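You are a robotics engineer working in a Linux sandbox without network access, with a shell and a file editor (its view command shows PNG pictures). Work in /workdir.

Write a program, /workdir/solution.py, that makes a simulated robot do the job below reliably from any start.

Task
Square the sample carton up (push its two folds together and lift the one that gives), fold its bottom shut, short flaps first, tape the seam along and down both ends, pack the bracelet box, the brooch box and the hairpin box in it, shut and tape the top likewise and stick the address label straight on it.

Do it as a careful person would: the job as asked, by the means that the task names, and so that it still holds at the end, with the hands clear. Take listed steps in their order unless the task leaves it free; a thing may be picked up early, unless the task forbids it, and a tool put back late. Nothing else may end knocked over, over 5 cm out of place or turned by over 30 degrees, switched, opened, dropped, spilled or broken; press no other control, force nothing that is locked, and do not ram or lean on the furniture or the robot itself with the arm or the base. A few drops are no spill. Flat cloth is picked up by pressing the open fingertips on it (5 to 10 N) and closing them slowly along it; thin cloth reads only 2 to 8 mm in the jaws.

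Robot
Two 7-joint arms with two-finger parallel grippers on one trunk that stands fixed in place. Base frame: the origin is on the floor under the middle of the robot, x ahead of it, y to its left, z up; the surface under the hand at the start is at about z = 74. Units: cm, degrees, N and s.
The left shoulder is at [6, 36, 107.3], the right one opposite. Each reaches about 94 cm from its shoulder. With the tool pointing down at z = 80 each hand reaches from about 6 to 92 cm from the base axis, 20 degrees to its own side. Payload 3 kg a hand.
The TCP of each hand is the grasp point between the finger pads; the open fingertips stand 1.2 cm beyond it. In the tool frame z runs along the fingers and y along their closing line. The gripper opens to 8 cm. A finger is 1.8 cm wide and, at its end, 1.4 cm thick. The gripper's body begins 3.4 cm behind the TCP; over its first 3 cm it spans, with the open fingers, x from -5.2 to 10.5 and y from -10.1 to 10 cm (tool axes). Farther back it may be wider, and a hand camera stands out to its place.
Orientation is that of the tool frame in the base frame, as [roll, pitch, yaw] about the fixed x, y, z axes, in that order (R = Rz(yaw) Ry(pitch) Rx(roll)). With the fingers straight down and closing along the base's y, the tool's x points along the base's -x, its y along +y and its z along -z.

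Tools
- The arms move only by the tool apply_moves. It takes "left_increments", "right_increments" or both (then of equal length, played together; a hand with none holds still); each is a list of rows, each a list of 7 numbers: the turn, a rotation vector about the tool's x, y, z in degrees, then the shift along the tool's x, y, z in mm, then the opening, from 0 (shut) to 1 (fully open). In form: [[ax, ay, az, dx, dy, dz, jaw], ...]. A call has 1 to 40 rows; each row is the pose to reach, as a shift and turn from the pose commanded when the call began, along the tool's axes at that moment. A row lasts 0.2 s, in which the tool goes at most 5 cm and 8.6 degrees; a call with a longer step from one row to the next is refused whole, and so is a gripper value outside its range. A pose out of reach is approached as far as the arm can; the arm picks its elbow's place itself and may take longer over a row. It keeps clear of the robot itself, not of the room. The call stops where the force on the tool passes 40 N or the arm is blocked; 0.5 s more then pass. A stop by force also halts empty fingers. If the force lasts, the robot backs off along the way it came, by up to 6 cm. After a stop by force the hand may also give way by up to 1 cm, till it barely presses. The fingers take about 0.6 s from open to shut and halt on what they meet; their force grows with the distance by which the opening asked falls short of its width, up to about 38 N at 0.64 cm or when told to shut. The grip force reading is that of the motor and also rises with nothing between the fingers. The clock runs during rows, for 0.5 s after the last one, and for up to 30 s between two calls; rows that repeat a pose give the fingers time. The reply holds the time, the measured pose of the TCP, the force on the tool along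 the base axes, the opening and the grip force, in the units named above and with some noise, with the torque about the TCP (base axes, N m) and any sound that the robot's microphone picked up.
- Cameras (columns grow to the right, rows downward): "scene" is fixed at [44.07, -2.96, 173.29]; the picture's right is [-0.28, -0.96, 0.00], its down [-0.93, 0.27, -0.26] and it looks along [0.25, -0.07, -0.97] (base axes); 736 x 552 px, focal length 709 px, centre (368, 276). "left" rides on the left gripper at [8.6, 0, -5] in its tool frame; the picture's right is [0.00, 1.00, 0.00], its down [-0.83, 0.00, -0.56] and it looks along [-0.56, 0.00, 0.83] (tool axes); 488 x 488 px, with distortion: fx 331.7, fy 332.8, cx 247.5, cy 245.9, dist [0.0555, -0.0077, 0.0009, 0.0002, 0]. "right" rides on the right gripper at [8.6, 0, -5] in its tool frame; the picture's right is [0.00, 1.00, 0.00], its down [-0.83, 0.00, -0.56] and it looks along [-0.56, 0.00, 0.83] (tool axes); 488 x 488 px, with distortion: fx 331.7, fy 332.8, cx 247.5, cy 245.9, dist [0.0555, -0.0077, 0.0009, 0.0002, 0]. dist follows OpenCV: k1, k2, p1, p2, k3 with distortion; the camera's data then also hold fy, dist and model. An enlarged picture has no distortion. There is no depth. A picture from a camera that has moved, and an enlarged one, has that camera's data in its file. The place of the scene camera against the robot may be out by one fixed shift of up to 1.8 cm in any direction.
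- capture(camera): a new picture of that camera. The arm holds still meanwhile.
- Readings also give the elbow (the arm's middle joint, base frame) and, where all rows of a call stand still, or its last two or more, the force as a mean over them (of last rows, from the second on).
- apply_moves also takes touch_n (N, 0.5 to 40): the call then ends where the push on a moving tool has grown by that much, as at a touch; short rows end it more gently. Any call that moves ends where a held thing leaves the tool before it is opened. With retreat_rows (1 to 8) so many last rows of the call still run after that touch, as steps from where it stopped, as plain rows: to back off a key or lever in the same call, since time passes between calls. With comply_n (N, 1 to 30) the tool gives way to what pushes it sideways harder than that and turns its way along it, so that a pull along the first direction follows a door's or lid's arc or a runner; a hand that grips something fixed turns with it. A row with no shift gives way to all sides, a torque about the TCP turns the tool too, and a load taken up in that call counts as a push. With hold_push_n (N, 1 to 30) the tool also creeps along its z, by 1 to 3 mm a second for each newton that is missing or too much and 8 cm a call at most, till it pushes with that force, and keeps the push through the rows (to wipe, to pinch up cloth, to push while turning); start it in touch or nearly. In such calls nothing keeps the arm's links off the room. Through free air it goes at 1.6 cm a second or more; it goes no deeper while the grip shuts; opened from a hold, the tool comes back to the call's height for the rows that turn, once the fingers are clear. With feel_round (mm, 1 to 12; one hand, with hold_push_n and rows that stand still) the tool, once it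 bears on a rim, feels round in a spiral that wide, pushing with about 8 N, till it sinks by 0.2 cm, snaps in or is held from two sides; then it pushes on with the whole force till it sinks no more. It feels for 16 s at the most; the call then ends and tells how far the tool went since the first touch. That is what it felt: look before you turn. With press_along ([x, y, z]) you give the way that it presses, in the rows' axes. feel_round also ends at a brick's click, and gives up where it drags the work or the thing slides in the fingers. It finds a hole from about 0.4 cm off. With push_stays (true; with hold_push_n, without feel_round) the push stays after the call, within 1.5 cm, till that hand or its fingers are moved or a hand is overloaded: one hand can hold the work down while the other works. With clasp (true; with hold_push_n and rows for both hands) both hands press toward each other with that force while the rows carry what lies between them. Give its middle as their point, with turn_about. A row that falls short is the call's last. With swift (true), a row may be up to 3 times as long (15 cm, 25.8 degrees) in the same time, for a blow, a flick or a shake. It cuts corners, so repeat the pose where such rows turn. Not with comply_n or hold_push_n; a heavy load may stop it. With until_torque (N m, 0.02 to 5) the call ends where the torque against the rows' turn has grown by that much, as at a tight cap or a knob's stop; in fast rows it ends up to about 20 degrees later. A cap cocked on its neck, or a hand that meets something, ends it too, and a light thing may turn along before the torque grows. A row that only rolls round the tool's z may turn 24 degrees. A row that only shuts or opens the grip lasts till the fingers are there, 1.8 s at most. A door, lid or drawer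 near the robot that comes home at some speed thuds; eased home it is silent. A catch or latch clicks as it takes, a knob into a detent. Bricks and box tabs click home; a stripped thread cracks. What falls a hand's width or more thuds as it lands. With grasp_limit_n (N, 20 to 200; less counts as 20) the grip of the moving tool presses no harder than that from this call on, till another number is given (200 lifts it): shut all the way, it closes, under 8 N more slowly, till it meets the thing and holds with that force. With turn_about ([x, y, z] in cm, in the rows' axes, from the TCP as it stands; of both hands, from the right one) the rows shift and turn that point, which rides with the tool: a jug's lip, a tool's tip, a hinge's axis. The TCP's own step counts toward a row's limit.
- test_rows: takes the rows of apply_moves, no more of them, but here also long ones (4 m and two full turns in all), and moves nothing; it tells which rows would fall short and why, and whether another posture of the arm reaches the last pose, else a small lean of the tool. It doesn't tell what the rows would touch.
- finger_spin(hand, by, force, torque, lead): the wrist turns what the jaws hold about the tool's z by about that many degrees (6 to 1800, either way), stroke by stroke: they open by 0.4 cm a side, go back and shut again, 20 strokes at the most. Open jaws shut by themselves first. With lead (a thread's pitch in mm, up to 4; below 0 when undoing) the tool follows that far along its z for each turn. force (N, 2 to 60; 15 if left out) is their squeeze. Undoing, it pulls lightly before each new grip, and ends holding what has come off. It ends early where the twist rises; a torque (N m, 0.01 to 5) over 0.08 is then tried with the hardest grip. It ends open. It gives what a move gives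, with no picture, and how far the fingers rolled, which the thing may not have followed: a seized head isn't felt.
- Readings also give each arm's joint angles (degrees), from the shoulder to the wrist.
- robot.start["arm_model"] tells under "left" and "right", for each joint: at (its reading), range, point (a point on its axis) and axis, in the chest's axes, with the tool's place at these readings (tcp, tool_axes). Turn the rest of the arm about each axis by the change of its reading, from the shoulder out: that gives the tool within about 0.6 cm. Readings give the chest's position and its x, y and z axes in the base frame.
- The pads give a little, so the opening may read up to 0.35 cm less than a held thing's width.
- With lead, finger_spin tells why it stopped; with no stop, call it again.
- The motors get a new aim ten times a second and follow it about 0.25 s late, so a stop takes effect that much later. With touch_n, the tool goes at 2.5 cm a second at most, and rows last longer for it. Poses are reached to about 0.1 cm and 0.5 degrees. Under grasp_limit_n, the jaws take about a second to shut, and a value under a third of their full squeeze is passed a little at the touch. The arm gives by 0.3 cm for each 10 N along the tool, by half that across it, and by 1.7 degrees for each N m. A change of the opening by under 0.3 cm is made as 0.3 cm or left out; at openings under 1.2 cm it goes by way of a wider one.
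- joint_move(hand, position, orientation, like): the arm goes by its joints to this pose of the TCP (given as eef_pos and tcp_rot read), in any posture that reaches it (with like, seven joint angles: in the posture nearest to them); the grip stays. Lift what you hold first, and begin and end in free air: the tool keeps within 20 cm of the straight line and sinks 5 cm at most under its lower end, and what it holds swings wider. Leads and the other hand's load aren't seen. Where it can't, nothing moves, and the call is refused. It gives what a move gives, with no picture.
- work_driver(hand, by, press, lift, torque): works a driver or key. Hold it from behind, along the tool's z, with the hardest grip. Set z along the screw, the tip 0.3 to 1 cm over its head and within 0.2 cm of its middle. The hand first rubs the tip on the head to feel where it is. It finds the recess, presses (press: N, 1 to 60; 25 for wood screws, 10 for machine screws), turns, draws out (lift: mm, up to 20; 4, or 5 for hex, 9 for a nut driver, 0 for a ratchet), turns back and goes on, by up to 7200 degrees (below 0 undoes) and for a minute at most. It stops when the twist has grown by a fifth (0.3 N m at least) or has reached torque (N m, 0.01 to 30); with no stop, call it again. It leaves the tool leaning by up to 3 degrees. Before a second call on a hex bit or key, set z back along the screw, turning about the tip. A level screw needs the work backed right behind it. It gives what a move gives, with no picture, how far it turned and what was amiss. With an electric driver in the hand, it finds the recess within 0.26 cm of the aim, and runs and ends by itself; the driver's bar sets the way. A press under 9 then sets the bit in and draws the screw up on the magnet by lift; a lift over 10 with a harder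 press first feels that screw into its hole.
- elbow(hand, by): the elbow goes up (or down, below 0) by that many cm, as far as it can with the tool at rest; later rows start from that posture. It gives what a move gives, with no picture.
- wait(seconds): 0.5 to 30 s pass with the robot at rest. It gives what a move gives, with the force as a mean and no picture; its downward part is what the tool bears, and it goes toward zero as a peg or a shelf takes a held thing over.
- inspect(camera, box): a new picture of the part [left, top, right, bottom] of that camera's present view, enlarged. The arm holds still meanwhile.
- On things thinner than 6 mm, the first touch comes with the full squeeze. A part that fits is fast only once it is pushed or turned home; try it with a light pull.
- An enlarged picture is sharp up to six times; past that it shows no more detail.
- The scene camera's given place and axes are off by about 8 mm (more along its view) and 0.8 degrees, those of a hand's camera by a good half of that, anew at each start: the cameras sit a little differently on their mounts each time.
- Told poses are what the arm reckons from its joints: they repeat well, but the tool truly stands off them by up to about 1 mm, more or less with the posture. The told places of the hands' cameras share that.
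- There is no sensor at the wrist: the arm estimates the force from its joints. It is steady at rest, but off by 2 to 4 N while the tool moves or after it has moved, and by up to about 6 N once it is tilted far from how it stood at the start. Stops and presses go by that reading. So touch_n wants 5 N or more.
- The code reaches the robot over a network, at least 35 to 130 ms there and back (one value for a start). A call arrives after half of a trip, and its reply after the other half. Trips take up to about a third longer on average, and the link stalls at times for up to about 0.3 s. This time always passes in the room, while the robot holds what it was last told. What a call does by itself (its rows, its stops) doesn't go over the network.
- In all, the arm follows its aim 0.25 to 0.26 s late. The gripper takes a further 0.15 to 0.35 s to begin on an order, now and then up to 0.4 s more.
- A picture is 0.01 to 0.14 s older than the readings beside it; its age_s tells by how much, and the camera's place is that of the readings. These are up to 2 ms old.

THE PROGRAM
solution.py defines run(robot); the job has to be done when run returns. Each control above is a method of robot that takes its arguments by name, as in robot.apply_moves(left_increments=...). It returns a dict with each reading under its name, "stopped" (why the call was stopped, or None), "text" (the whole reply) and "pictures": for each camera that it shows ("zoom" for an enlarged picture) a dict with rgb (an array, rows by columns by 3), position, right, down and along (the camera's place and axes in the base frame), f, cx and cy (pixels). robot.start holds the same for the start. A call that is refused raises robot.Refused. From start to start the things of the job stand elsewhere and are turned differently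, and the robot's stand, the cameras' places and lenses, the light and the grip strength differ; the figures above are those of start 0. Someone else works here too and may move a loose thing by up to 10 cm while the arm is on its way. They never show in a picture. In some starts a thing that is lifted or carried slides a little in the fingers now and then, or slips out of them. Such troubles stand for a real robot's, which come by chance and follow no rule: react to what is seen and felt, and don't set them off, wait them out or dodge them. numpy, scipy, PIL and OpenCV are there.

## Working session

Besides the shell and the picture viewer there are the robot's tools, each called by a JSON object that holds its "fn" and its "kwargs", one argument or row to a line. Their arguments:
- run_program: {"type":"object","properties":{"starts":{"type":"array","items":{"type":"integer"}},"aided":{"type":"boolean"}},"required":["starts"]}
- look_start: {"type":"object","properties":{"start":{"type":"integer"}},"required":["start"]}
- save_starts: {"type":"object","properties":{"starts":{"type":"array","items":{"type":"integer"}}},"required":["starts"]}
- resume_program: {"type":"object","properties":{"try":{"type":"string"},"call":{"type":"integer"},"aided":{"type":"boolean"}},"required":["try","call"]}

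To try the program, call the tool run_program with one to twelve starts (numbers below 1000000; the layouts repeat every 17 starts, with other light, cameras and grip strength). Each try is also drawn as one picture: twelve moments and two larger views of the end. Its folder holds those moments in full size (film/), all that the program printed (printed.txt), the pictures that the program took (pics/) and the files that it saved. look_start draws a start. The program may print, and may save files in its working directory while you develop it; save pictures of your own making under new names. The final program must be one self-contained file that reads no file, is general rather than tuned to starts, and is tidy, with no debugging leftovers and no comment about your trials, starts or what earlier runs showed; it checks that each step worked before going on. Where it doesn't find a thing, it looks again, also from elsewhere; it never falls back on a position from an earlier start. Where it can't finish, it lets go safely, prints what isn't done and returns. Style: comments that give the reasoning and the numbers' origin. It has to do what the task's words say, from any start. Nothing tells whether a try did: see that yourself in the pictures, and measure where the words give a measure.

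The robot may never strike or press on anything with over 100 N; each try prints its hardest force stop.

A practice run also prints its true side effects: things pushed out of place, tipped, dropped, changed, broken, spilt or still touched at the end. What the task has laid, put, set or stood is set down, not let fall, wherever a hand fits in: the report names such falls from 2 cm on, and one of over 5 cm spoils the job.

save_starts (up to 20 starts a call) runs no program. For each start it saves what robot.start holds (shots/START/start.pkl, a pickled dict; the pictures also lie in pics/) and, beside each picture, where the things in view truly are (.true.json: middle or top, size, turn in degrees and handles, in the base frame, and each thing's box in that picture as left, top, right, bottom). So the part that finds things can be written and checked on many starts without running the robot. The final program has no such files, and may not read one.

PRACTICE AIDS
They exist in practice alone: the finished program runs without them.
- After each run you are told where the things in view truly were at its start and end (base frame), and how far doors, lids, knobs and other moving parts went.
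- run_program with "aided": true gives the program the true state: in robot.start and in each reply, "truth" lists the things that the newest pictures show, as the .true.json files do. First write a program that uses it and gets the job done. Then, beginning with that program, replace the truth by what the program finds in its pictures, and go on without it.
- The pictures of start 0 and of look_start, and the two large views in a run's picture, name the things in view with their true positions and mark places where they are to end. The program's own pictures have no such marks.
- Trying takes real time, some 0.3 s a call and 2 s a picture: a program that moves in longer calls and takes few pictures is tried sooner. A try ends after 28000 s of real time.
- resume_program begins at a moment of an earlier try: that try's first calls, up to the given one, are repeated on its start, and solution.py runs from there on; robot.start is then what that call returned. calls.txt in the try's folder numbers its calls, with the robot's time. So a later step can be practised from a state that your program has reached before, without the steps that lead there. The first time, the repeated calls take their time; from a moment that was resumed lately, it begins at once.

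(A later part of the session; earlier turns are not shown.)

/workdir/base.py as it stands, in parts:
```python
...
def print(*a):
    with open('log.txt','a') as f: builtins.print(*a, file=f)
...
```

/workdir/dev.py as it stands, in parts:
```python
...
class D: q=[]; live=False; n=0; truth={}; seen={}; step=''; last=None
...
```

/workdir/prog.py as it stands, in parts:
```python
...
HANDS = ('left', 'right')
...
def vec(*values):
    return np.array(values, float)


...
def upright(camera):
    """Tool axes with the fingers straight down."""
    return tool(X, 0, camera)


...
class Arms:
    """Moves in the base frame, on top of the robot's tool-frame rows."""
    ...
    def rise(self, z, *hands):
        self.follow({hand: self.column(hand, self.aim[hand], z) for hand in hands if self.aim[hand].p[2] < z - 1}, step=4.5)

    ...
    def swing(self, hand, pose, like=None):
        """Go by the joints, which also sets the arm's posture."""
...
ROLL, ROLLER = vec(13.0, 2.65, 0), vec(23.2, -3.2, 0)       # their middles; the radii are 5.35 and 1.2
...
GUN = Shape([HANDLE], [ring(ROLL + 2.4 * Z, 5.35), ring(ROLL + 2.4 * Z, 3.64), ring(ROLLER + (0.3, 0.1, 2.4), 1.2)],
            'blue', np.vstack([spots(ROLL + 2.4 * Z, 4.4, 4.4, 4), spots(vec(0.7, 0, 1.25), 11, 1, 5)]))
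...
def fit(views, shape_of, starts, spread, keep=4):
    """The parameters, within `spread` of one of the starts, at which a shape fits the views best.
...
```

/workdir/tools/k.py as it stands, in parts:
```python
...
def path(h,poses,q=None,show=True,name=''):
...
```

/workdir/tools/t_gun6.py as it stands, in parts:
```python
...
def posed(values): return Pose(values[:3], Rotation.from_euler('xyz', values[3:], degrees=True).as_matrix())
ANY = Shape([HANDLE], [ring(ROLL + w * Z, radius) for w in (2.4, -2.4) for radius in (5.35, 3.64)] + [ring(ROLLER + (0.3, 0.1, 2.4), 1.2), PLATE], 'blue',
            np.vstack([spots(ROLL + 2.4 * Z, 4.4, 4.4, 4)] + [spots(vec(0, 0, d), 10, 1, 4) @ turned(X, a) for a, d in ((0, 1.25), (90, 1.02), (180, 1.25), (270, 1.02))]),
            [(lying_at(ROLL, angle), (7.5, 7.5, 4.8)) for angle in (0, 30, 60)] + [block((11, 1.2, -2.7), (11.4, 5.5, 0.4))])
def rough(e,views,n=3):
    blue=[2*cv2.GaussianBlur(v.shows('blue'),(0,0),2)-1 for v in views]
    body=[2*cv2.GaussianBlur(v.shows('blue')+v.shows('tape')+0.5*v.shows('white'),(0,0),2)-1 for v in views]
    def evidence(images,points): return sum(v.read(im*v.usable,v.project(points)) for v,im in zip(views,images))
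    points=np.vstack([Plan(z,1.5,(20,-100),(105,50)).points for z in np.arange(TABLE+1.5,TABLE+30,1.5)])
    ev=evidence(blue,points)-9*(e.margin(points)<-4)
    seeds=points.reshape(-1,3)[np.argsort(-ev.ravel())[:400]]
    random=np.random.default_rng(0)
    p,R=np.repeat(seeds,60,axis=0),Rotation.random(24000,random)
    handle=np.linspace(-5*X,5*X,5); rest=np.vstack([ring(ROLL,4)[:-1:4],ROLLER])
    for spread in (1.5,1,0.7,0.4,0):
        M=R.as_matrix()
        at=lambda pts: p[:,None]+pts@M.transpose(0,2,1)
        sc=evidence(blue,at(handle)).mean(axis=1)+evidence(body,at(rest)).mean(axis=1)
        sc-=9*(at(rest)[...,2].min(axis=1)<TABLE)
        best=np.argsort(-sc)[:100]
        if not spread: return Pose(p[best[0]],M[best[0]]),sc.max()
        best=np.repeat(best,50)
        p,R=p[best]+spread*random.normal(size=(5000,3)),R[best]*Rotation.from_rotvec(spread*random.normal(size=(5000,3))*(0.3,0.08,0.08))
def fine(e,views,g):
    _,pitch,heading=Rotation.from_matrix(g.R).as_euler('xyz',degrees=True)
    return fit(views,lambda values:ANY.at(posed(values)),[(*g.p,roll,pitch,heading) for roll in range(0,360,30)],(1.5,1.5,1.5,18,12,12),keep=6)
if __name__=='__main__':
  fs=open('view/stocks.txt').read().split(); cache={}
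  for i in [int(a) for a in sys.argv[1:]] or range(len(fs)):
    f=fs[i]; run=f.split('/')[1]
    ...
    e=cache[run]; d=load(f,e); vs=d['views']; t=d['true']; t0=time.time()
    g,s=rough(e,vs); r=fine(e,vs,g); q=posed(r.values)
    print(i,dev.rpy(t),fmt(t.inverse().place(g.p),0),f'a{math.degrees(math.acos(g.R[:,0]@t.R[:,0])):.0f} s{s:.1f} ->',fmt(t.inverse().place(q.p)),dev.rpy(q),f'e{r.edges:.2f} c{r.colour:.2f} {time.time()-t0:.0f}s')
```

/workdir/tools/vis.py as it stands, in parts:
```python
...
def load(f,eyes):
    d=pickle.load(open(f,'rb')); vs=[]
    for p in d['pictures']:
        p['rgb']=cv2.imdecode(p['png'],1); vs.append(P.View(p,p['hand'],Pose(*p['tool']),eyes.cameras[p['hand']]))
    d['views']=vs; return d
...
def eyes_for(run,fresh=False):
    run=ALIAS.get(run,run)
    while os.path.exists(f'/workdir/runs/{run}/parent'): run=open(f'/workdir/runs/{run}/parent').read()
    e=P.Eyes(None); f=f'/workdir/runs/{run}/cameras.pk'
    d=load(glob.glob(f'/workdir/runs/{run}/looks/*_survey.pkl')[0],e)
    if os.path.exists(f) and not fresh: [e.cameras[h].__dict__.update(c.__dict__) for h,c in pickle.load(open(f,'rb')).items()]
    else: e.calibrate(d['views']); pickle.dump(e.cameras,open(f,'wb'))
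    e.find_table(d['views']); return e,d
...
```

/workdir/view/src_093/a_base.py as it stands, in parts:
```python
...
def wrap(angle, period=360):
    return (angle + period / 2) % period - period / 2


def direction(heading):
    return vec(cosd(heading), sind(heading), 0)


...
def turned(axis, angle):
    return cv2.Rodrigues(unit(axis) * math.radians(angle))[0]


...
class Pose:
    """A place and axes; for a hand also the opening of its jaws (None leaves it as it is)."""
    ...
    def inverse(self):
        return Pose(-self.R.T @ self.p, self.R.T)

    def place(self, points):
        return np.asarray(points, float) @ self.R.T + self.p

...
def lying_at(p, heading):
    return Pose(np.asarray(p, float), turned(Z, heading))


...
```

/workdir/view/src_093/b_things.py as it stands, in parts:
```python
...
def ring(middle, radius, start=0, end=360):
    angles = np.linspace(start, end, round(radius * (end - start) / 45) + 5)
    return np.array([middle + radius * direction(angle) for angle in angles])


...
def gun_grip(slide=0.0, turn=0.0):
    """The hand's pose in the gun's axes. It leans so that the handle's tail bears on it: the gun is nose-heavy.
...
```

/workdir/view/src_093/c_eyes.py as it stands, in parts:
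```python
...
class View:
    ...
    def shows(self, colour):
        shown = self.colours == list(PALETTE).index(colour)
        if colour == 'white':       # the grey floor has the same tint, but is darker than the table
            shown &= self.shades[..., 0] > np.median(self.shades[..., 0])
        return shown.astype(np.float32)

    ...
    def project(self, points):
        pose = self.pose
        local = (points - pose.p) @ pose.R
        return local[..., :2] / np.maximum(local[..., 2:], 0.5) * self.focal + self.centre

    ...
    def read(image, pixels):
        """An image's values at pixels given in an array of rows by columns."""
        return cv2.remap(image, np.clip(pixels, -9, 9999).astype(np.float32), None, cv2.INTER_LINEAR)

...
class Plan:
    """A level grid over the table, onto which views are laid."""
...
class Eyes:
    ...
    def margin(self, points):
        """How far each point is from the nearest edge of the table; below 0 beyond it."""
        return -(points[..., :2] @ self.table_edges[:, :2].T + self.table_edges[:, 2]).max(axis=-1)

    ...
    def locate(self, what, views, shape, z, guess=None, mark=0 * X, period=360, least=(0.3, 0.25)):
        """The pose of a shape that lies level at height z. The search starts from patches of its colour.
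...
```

```bash
cd /workdir && python3 - <<'E'
s=open('tools/t_gun6.py').read()
a=s.index('def rough'); b=s.index("if __name__")
s=s[:a]+'''def rough(e,views,n=3):
    def maps(*colours):
        return [cv2.GaussianBlur(1.3*sum(map(v.shows,colours))-0.7*v.shows('wood')-0.3,(0,0),2)*v.usable for v in views]
    blue,body=maps('blue'),maps('blue','tape')
    def evidence(images,points): return sum(v.read(im,v.project(points)) for v,im in zip(views,images))
    points=np.vstack([Plan(z,1.5,(20,-100),(105,50)).points for z in np.arange(TABLE+1.5,TABLE+28,1.5)])
    ev=(evidence(blue,points)-9*(e.margin(points)<-4)-0.03*(points[...,2]-TABLE)).ravel(); points=points.reshape(-1,3)
    random=np.random.default_rng(0); out=[]
    handle=np.linspace(-5*X,5*X,5); rest=np.vstack([ring(ROLL,4)[:-1:4],ROLLER])
    for _ in range(n):
        seed=points[ev.argmax()]; ev[np.linalg.norm(points-seed,axis=1)<9]=-99
        p,R=seed+3*random.normal(size=(15000,3)),Rotation.random(15000,random)
        for spread in (1.5,1,0.7,0.4,0.2):
            M=R.as_matrix()
            at=lambda pts: p[:,None]+pts@M.transpose(0,2,1)
            sc=evidence(blue,at(handle)).mean(axis=1)+evidence(body,at(rest)).mean(axis=1)
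            sc-=9*(at(rest)[...,2].min(axis=1)<TABLE)
            best=np.repeat(np.argsort(-sc)[:100],50)
            p,R=p[best]+spread*random.normal(size=(5000,3)),R[best]*Rotation.from_rotvec(spread*random.normal(size=(5000,3))*(0.3,0.08,0.08))
        out.append((Pose(p[0],R[0].as_matrix()),sc.max()))
    return out
def fine(e,views,g):
    _,pitch,heading=Rotation.from_matrix(g.R).as_euler('xyz',degrees=True)
    return fit(views,lambda values:ANY.at(posed(values)),[(*g.p,roll,pitch,heading) for roll in range(0,360,30)],(2,2,2,18,15,15),keep=6)
'''+s[b:]
s=s.replace("g,s=rough(e,vs); r=fine(e,vs,g); q=posed(r.values)","cs=sorted([(fine(e,vs,g),g,s) for g,s in rough(e,vs)],key=lambda c:-c[0].score); r,g,s=cs[0]; q=posed(r.values)")
s=s.replace("{time.time()-t0:.0f}s')","{time.time()-t0:.0f}s',[(round(c[0].score),round(c[0].edges,2)) for c in cs])")
open('tools/t_gun6.py','w').write(s)
E
python3 tools/t_gun6.py 0 2 4 5 6 7 9 11 13 14 20 24 25 27 28 29 30 35 36 37 | sed 's/np.float64//g'
```

```text
0 [90 -14 117] [-0 1 -1] a4 s3.2 -> [0.1 -0.0 0.1] [-92 -33 118] e0.59 c0.18 3s [(617, (0.59)), (341, (0.29)), (296, (0.2))]
2 [90 0 124] [0 -0 1] a17 s5.9 -> [-0.0 -0.1 0.0] [-90 -21 124] e0.55 c0.44 4s [(2410, (0.55)), (2409, (0.55)), (304, (0.2))]
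4 [0 0 -161] [-0 0 1] a16 s5.1 -> [-0.0 -0.0 0.0] [-1 -0 -161] e0.52 c0.39 4s [(1889, (0.52)), (292, (0.14)), (235, (0.17))]
5 [177 -3 -79] [1 1 -1] a5 s3.4 -> [0.2 0.1 0.0] [177 -3 -80] e0.50 c0.21 4s [(1655, (0.5)), (1649, (0.49)), (-20, (0.07))]
6 [180 0 -77] [-1 0 1] a5 s3.0 -> [0.1 0.0 -0.1] [-179 1 -77] e0.57 c0.19 3s [(2499, (0.57)), (313, (0.49)), (247, (0.15))]
7 [176 -3 -84] [-1 1 -0] a8 s3.5 -> [0.2 0.2 0.1] [178 -3 -85] e0.46 c0.17 4s [(1733, (0.46)), (1723, (0.46)), (330, (0.51))]
9 [177 -3 142] [-0 0 0] a10 s4.6 -> [0.1 -0.1 0.0] [178 -3 141] e0.60 c0.20 4s [(2489, (0.6)), (2488, (0.6)), (332, (0.27))]
11 [0 0 -140] [2 0 1] a18 s4.3 -> [0.0 -0.1 0.0] [-1 -0 -139] e0.44 c0.27 3s [(1385, (0.44)), (1385, (0.44)), (1385, (0.44))]
13 [90 -7 -55] [-1 -0 0] a20 s4.6 -> [-0.1 -0.1 0.1] [90 -6 -55] e0.51 c0.31 3s [(1333, (0.51)), (1331, (0.51)), (551, (0.25))]
14 [90 -7 -48] [-1 0 1] a11 s4.7 -> [-0.1 -0.1 0.0] [89 -7 -48] e0.45 c0.28 3s [(1252, (0.45)), (1251, (0.45)), (1248, (0.44))]
20 [-90 -16 -170] [1 0 -0] a9 s5.8 -> [0.1 0.1 -0.0] [-90 -16 -170] e0.55 c0.40 4s [(2023, (0.55)), (1935, (0.53)), (225, (0.12))]
24 [-90 -21 -107] [3 -0 -1] a8 s5.6 -> [-0.0 0.1 -0.1] [-90 -21 -106] e0.46 c0.30 4s [(1308, (0.46)), (1306, (0.46)), (88, (0.16))]
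25 [-90 -21 -120] [0 -0 0] a6 s5.9 -> [0.1 0.2 0.1] [-90 -22 -120] e0.48 c0.22 4s [(1228, (0.48)), (1226, (0.48)), (-61, (0.12))]
27 [-90 -21 -110] [1 -1 -0] a8 s5.6 -> [0.1 0.1 -0.3] [-91 -21 -109] e0.47 c0.24 3s [(972, (0.47)), (972, (0.47)), (-116, (0.09))]
28 [-90 -21 -114] [-1 0 0] a6 s3.2 -> [0.1 -0.3 -0.8] [-91 -20 -111] e0.45 c0.18 3s [(713, (0.45)), (712, (0.45)), (-108, (0.11))]
29 [0 0 -146] [1 -0 1] a8 s4.3 -> [0.2 -0.0 0.0] [-0 -0 -145] e0.51 c0.29 4s [(1186, (0.51)), (1185, (0.51)), (11, (0.12))]
30 [0 0 -143] [1 0 -1] a3 s5.6 -> [-0.1 -0.1 0.0] [-0 0 -143] e0.55 c0.31 4s [(1781, (0.55)), (48, (0.1)), (46, (0.1))]
35 [-90 -21 112] [1 2 -1] a25 s6.3 -> [0.1 0.3 -0.2] [-90 -22 113] e0.57 c0.52 4s [(2407, (0.57)), (2406, (0.58)), (131, (0.13))]
36 [177 -3 85] [1 0 0] a9 s4.1 -> [0.1 0.0 -0.0] [179 -3 84] e0.63 c0.27 4s [(2574, (0.63)), (2574, (0.63)), (2573, (0.63))]
37 [-90 48 -120] [0 -1 -0] a3 s6.6 -> [0.1 -0.0 -0.1] [-89 49 -120] e0.51 c0.40 4s [(2564, (0.51)), (2562, (0.51)), (184, (0.13))]
```

```bash
cd /workdir && cat > /tmp/t.py <<'E'
import sys; sys.path.insert(0,'/workdir/tools')
from vis import *
from t_gun6 import ANY
rng=np.random.default_rng(0)
for run in ['076_start35','076_start39','093_start103','093_start108','093_start110','093_start113','093_start117','092_start39']:
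  e,sv=eyes_for(run)
  fs=sorted(glob.glob(f'runs/{run}/looks/*_gun.pkl'))[:5]+sorted(glob.glob(f'runs/{run}/looks/*_stock.pkl'))[:1]+sorted(glob.glob(f'runs/{run}/looks/*_gunslide.pkl'))[:2]
  o=run[4:]
  for f in fs:
    d=load(f,e); t=d.get('true'); vs=d['views']; g=d.get('guess')
    if t is None: continue
    if d['kind']=='gunslide':
        r=[fit(vs,lambda values: S.at(vs[0].tool @ gun_grip(values[0], d['turn']).inverse()), [(0,)], (2.5,)) for S in (GUN,ANY)]
        o+=f" | slide {r[0].values[0]:.2f} {r[1].values[0]:.2f} e{r[0].edges:.2f} {r[1].edges:.2f}"; continue
    if d['kind']=='stock' and len(vs)>6: continue
    turn=Pose(0*X,turned(Z,-t.heading)@t.R); mark=ROLL if turn.R[2,2]>0.9 else 0*X
    if g: g=lying_at(t.p+6*direction(rng.uniform(0,360)),t.heading+rng.uniform(-20,20))
    q=e.locate('g',vs,ANY.at(turn),t.p[2],g,turn.place(mark),least=(0,0))@turn
    o+=f" | {d['kind'][0]} {np.linalg.norm(q.p-t.p):.1f} {wrap(q.heading-t.heading):.0f} e{dev.D.last.edges:.2f} c{dev.D.last.colour:.2f}"
  print(o)
E
python3 /tmp/t.py
```

```text
start35 | g 0.1 0 e0.62 c0.48 | g 0.1 0 e0.62 c0.58 | g 0.1 1 e0.62 c0.54 | g 0.2 -0 e0.64 c0.56 | s 0.1 0 e0.62 c0.39
start39 | g 0.1 -0 e0.61 c0.49 | g 0.1 -0 e0.62 c0.48 | g 0.2 -0 e0.63 c0.55 | s 0.0 -0 e0.63 c0.53
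start103 | g 0.1 0 e0.64 c0.43 | g 0.1 1 e0.59 c0.52 | g 0.1 1 e0.65 c0.47 | g 0.1 1 e0.60 c0.52 | s 0.1 0 e0.60 c0.37 | slide 0.12 0.12 e0.73 0.65 | slide 0.05 0.05 e0.70 0.63
start108 | g 0.1 0 e0.66 c0.40 | g 0.1 0 e0.67 c0.42 | g 0.1 1 e0.67 c0.38 | g 0.2 0 e0.60 c0.55 | g 0.1 0 e0.67 c0.38 | s 0.1 -0 e0.64 c0.39 | slide 0.08 0.08 e0.69 0.59 | slide -0.03 -0.03 e0.65 0.58
start110 | g 0.1 -0 e0.59 c0.44 | g 0.1 -0 e0.73 c0.24 | g 0.1 0 e0.64 c0.48 | g 0.1 0 e0.61 c0.48 | g 0.0 1 e0.60 c0.60 | s 0.1 0 e0.66 c0.21 | slide -0.04 -0.04 e0.74 0.63 | slide -0.16 -0.14 e0.70 0.60
start113 | g 0.2 0 e0.69 c0.39 | g 0.2 0 e0.62 c0.51 | g 0.2 0 e0.69 c0.39 | g 0.1 1 e0.68 c0.39 | g 0.2 0 e0.61 c0.55 | s 0.2 0 e0.64 c0.47 | slide 0.05 0.05 e0.65 0.57 | slide -0.12 -0.12 e0.58 0.54
start117 | g 0.1 0 e0.65 c0.43 | g 0.2 -1 e0.60 c0.28 | s 0.2 0 e0.62 c0.51
start39 | g 0.2 -0 e0.70 c0.24 | g 0.0 -0 e0.64 c0.41 | g 0.3 -1 e0.60 c0.24 | g 0.0 -0 e0.62 c0.52 | g 0.0 -0 e0.66 c0.43
```

```bash
cd /workdir; grep -E "REFUSED|SETBACK" runs/092_start39/log.txt | tail -5 | cut -c1-200; sed -n '/STEP .* call 950/,/#958/p' runs/092_start39/log.txt | cut -c1-170
cat > solution.py <<'E'
import sys; sys.path.insert(0,'/workdir')
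import dev
from prog import *
def run(robot):
    dev.D.live=True; a=Arms(robot); a.rise(112,*HANDS)
    for park in ((45,42,108),(35,65,112)):
        a.swing('left',Pose(vec(*park),upright(-X)))
        o=''
        for x,y in ((34,20),(40,28),(48,20),(58,14),(30,8),(66,6)):
            for yaw in (0,120,240):
                try: a.swing('right',Pose(vec(x,y,104),upright(direction(yaw)))); o+=f' {x},{y},{yaw}:ok'
                except (robot.Refused,Snag) as e: o+=f' {x},{y},{yaw}:NO({str(e)[:25]})'
        a.swing('right',a.PARK['right'])
        print(park,o)
E
```

```text
!! SETBACK #783 dropped 
!! SETBACK #922 dropped 
#984 REFUSED joint_move it found no way there; nothing moved
#985 REFUSED joint_move it found no way there; nothing moved
!! SETBACK #984 it found no way there; nothing moved right_gun:1639 hop:301
STEP 29 free_gun call 950
#951 j R[45.0 -45.1 108.0] F[1 -3 -2] w8.0 q[-14 -26 1 144 1 62 -14] el139 
#952 j L[41.6 4.9 105.2] F[2 2 -0] w8.0 q[39 -12 2 134 0 57 -139] el140 
#953 a L[41.7 5.0 94.5] F[2 4 0] w0.7 
#954 a L[41.6 5.0 87.3] F[2 2 -1] w0.7 
#955 a L[41.7 4.9 86.5] F[2 3 -1] w0.6 in row 10 (left hand): the force on the tool changed by as much as was asked; the commanded pose now l
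#956 a L[41.7 4.9 86.5] F[2 4 2] w0.6 
#957 a L[42.9 11.9 86.5] F[1 -0 6] w0.7 
#  moved blue tape gun [39.8 7.8 78.6] y-55 (#956) -> [40.6 13.7 78.6] y-48 t90
#958 a L[43.0 11.9 91.3] F[3 2 -0] w0.7 
```

{"fn": "run_program", "kwargs": {
  "starts": [4],
  "aided": true
}}

```text
start 4: the program ran to its end; ended at 156 s after 41 calls; force stops 0; side effects: none; picture: runs/094_start4/film.png
truly, at the start (base frame, cm): sample carton middle [66.5, -14.0, 74.2], turned -93.0 degrees; bracelet box middle [68.0, 6.8, 75.6], turned 150.0 degrees; sample carton inside top [62.3, -13.8, 81.8], turned -93.0 degrees; brooch box middle [51.8, 11.8, 75.8], turned -61.0 degrees; hairpin box middle [51.0, 26.4, 75.5], turned 151.0 degrees; address label middle [78.5, 17.6, 81.5], turned -98.0 degrees; sample carton back bottom flap middle [57.1, -28.5, 75.1], turned to 0.0 degrees (shut 90.0, open 0.0); sample carton front bottom flap middle [57.9, -13.5, 74.2], turned to 0.0 degrees (shut 90.0, open 0.0); sample carton left bottom flap middle [58.5, -10.1, 74.8], turned to 0.0 degrees (shut 90.0, open 0.0); sample carton back wall middle [65.7, -29.0, 75.1], turned to 178.0 degrees (shut 90.0, open 0.0); sample carton left wall middle [66.7, -10.5, 74.8], turned to 2.0 degrees (shut 90.0, open 0.0); sample carton back top flap middle [74.3, -29.5, 75.1], turned to 0.0 degrees (shut 90.0, open 0.0); label feeder middle [81.0, 17.2, 77.7], turned -98.0 degrees; sample carton front top flap middle [75.2, -14.5, 74.2], turned to 0.0 degrees (shut 90.0, open 0.0); sample carton left top flap middle [75.0, -11.0, 74.8], turned to 0.0 degrees (shut 90.0, open 0.0); blue tape gun middle [68.7, -51.2, 76.9], turned 13.0 degrees
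truly, at the end (base frame, cm): sample carton middle [66.5, -14.0, 74.2], turned -93.0 degrees; bracelet box middle [68.0, 6.8, 75.6], turned 150.0 degrees; sample carton inside top [62.3, -13.8, 81.8], turned -93.0 degrees; brooch box middle [51.8, 11.8, 75.8], turned -61.0 degrees; hairpin box middle [51.0, 26.4, 75.5], turned 151.0 degrees; address label middle [78.5, 17.6, 81.5], turned -98.0 degrees; sample carton right bottom flap middle [57.3, -32.0, 74.4], turned to -0.0 degrees (shut 90.0, open 0.0); sample carton back bottom flap middle [57.1, -28.5, 75.1], turned to 0.0 degrees (shut 90.0, open 0.0); blue tape gun middle [68.7, -51.2, 76.9], turned 13.0 degrees; sample carton right wall middle [65.5, -32.5, 74.4], turned to 2.0 degrees (shut 90.0, open 0.0); sample carton back wall middle [65.7, -29.0, 75.1], turned to 178.0 degrees (shut 90.0, open 0.0)
truly, parts that move: sample carton back bottom flap turns from 90 (shut) to 0 (open) degrees: 0 at the start, 0 to 0 on the way, 0 at the end; sample carton front bottom flap turns from 90 (shut) to 0 (open) degrees: 0 at the start, 0 to 0 on the way, 0 at the end; sample carton left bottom flap turns from 90 (shut) to 0 (open) degrees: 0 at the start, 0 to 0 on the way, 0 at the end; sample carton back wall turns from 90 (shut) to 0 (open) degrees: 178 at the start, 178 to 178 on the way, 178 at the end; sample carton left wall turns from 90 (shut) to 0 (open) degrees: 2 at the start, 2 to 2 on the way, 2 at the end; sample carton back top flap turns from 90 (shut) to 0 (open) degrees: 0 at the start, 0 to 0 on the way, 0 at the end; sample carton front top flap turns from 90 (shut) to 0 (open) degrees: 0 at the start, 0 to 0 on the way, 0 at the end; sample carton left top flap turns from 90 (shut) to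 0 (open) degrees: 0 at the start, 0 to 0 on the way, 0 at the end
(45, 42, 108)  34,20,0:ok 34,20,120:ok 34,20,240:ok 40,28,0:NO(it found no way there; no) 40,28,120:NO(it found no way there; no) 40,28,240:NO(it found no way there; no) 48,20,0:ok 48,20,120:ok 48,20,240:ok 58,14,0:ok 58,14,120:ok 58,14,240:ok 30,8,0:ok 30,8,120:ok 30,8,240:ok 66,6,0:ok 66,6,120:ok 66,6,240:ok
(35, 65, 112)  34,20,0:ok 34,20,120:ok 34,20,240:ok 40,28,0:ok 40,28,120:ok 40,28,240:ok 48,20,0:ok 48,20,120:ok 48,20,240:ok 58,14,0:ok 58,14,120:ok 58,14,240:ok 30,8,0:ok 30,8,120:ok 30,8,240:ok 66,6,0:ok 66,6,120:ok 66,6,240:ok
```

```bash
cd /workdir && L=runs/093_start110/log.txt; for s in "9 free" "16 free" "27 free" "40 free" "43 free"; do grep -A9 "^STEP $s" $L | grep -v "^#  moved" | cut -c1-120 | head -9; done; grep -E "carton bot|leaf" $L | sed -n '8,9p;30p;60p' | cut -c1-100; python3 - <<'E'
import pickle,sys
sys.path.insert(0,'/workdir'); import dev
for i in (9,43):
    s=pickle.load(open(f'/workdir/runs/093_start110/state{i}.pk','rb'))['job']; print(s['leaflet'].p,s['leaflet'].heading,s['label'].p,s['carton'].c,s['carton'].heading)
E
```

```text
STEP 9 free_gun call 234
#235 j L[45.0 42.0 108.0] F[-0 0 0] w8.0 q[-9 -28 0 145 0 62 -9] el139 
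#236 j R[71.5 -40.6 106.6] F[0 1 0] w8.0 q[17 21 -24 93 9 68 91] el134 
#237 a R[71.4 -40.6 94.0] F[-0 -0 3] w0.6 
#238 a R[71.5 -40.6 86.8] F[-1 0 3] w0.6 
#239 a R[71.5 -40.6 85.9] F[-1 0 2] w0.6 in row 12 (right hand): the force on the tool changed by as much as was asked; 
#240 a R[71.5 -40.6 85.9] F[-3 0 8] w0.6 
#241 a R[64.5 -52.7 85.7] F[-0 2 1] w0.6 
#242 a R[64.4 -52.7 90.5] F[-0 -1 0] w0.6 
STEP 16 free_gun call 458
#459 j L[45.0 42.1 108.0] F[0 0 -0] w8.0 q[-9 -27 0 145 0 62 -9] el139 
#460 j R[74.0 -43.3 106.5] F[-0 0 2] w8.0 q[17 28 -30 85 14 71 86] el132 
#461 a R[74.0 -43.3 93.9] F[-0 -0 2] w0.6 
#462 a R[74.0 -43.2 86.8] F[-0 0 2] w0.6 
#463 a R[74.0 -43.3 85.9] F[-0 -1 2] w0.6 in row 11 (right hand): the force on the tool changed by as much as was asked;
#464 a R[74.1 -43.3 85.9] F[-1 -0 2] w0.6 in row 1 (right hand): the force on the tool passed its limit at 40 N (the rea
!! SETBACK #464 stopped in row 1 (right hand): the force on the tool passed its limit at 40 N (the readings are from aft
#465 a L[45.0 42.0 108.0] F[0 -0 1] w8.0 
STEP 27 free_gun call 812
#813 j L[45.0 42.0 108.0] F[1 -0 1] w8.0 q[-9 -28 -0 145 0 62 -9] el139 
#814 j R[78.6 -31.9 106.5] F[-1 1 1] w8.0 q[-4 35 11 70 -7 76 -174] el129 
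#815 a R[78.6 -31.8 94.0] F[-2 -1 2] w0.6 
#816 a R[78.5 -31.8 86.8] F[-0 1 2] w0.6 
#817 a R[78.6 -31.9 86.0] F[-2 -0 3] w0.6 in row 9 (right hand): the force on the tool changed by as much as was asked; 
#818 a R[78.6 -31.9 86.0] F[-2 -0 6] w0.6 
#819 a R[76.9 -34.8 85.8] F[-1 1 5] w0.6 in row 5 (right hand): the force on the tool passed its limit at 40 N (the read
!! SETBACK #819 stopped in row 5 (right hand): the force on the tool passed its limit at 40 N (the readings are from aft
STEP 40 free_gun call 1231
#1232 j L[45.0 42.0 108.0] F[2 0 -1] w8.0 q[-8 -28 -0 145 -0 62 -9] el139 
#1233 j R[81.8 -24.2 105.2] F[0 -0 4] w8.0 q[17 41 -8 63 -9 71 -106] el126 
#1234 a R[81.8 -24.1 94.0] F[-2 2 3] w0.5 
#1235 a R[81.8 -24.1 86.7] F[-2 -1 3] w0.5 
#1236 a R[81.7 -24.1 86.1] F[-1 -1 3] w0.5 in row 11 (right hand): the force on the tool changed by as much as was asked
#1237 a R[81.8 -24.1 86.1] F[-3 0 8] w0.5 
#1238 a R[74.8 -36.3 85.9] F[0 -1 2] w0.5 
#1239 a R[74.7 -36.3 90.8] F[1 -1 1] w0.5 
STEP 43 free_gun call 1327
#1328 j L[45.0 42.0 107.9] F[1 -1 -0] w8.0 q[-9 -27 0 145 -0 62 -9] el139 
#1329 j R[68.3 -31.0 105.2] F[0 1 2] w8.0 q[-7 16 8 101 14 66 75] el136 
#1330 a R[68.2 -31.0 88.5] F[-2 1 2] w0.6 
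#1331 a R[68.2 -31.0 81.2] F[-2 -0 2] w0.6 in row 3 (right hand): the force on the tool passed its limit at 40 N (the re
!! SETBACK #1331 stopped in row 3 (right hand): the force on the tool passed its limit at 40 N (the readings are from af
#1332 a L[45.0 42.0 108.0] F[0 -0 0] w8.0 
#1333 a R[68.2 -31.0 81.2] F[-2 0 1] w2.6 
#1334 a R[68.4 -32.0 85.1] F[-1 2 2] w2.6 
   carton bot [55.4 -14.7] h-56.9 sk87 l112 r141 n79 f100 err[-0.0 -0.1] 0.1 e0.37 c0.00 true 90 91
   carton bot [55.4 -14.7] h-56.9 sk87 l112 r141 n79 f100 err[-0.1 -0.1] 0.1 e0.37 c0.00 true 90 91
   carton bot [55.4 -14.7] h-56.7 sk87 l112 r141 n102 f179 err[-0.0 -0.1] 0.3 e0.34 c0.00 true 90 91
[ 83.54 -40.    74.  ] -4.17227707827222 [77.19  0.58 81.5 ] [ 55.4  -14.75   0.  ] -56.87304119020044
[ 83.98 -40.07  74.  ] -5.45726016839777 [77.2   0.58 81.5 ] [ 53.09 -11.75   0.  ] -49.07074686388261
```

```bash
cd /workdir && cat tools/ed.py && cat drops.py && cat tools/drop.sh tools/res.sh
```

```text
"""tiny edit helper: with Ed('d_job') as f: f.sub(a,b)"""
class Ed:
    def __init__(s,n): s.p=n if '/' in n else f'/workdir/src/{n}.py'; s.s=open(s.p).read()
    def __enter__(s): return s
    def __exit__(s,t,*a):
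        if t is None: open(s.p,'w').write(s.s)
    def sub(s,a,b):
        assert s.s.count(a)==1,(s.s.count(a),a); s.s=s.s.replace(a,b)
    def span(s,a,b,new):
        assert s.s.count(a)==1,(s.s.count(a),a); i=s.s.index(a); j=s.s.index(b,i) if b else len(s.s); s.s=s.s[:i]+new+s.s[j:]
"""dev: drop the gun on purpose to practise the recovery"""
import dev
from prog import *
from dev import log,fmt,D,Halt
def patch(plan):
    def p(job):
        D.q=[]; todo=list(plan)
        def drop_test():
            what=todo.pop(0); arms=job.arms; k=job.carton; grip=gun_grip(); top=k.rim+0.2
            def roller(s,up,lean=0):
                R = turned(-k.n, lean) @ np.column_stack([-Z, k.a, -k.n]); return Pose(k.c - s * k.a + (top + up) * Z - R @ ROLLER, R) @ grip
            arms.park('left'); job.take_gun(); arms.shift('right',4.5*Z); legs=job.gun_way(job.gun,grip)
            if len(what)==2: job.carry_gun(legs[:what[0]]+[legs[what[0]][:what[1]]])
            else:
                job.carry_gun(legs); w=[roller(-16,2.5)]
                if what[0]>-11: w+=[roller(min(what[0],3),2.5,min(what[2],20))]
                if what[0]>11: w+=[roller(14,2.5,55)]
                arms.go('right',w+[roller(*what)],settle=2)
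            log('!! DROP',what); arms.call('apply_moves',right_increments=[[0,0,0,0,0,0,0.4]]*6); arms.aim['right']=arms.pose('right'); raise Snag('dropped')
        def nxt():
            if not job.gun_ready(): return job.right_gun if job.gun_room(job.gun)>1 else job.free_gun
            if not job.stands_in_place(): return job.slide_carton
            if not todo: raise Halt()
            return drop_test
        job.next_step=nxt; work=job.work
        def w():
            for i in range(3): work()
        job.work=w
        lg=job.let_go
        def let_go():
            import sys
            if 'dropped' in str(sys.exc_info()[1]): job.most+=1
            lg()
        job.let_go=let_go
    return p
#!/bin/bash
r=$(basename $(ls -d /workdir/runs/$1* | tail -1))
printf "import sys; sys.path.insert(0,'/workdir')\nimport dev,drops\ndef run(robot): dev.drive(robot,state='$r',first=$2,most=${4:-0},patch=drops.patch($3))\n" > /workdir/solution.py
echo $r $(python3 -c "
import sys,pickle; sys.path.insert(0,'/workdir'); import dev
print(pickle.load(open('/workdir/runs/$r/state$2.pk','rb'))['n'])")
#!/bin/bash
# res.sh run step [until] [most]: write a resuming solution.py and tell the call
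r=$(basename $(ls -d /workdir/runs/$1 | tail -1))
printf "import sys; sys.path.insert(0,'/workdir')\nimport dev\ndef run(robot): dev.drive(robot,state='$r',first=$2,until='$3',most=${4:-1})\n" > /workdir/solution.py
echo $r $(python3 -c "
import sys,pickle; sys.path.insert(0,'/workdir'); import dev
print(pickle.load(open('/workdir/runs/$r/state$2.pk','rb'))['n'])")
```

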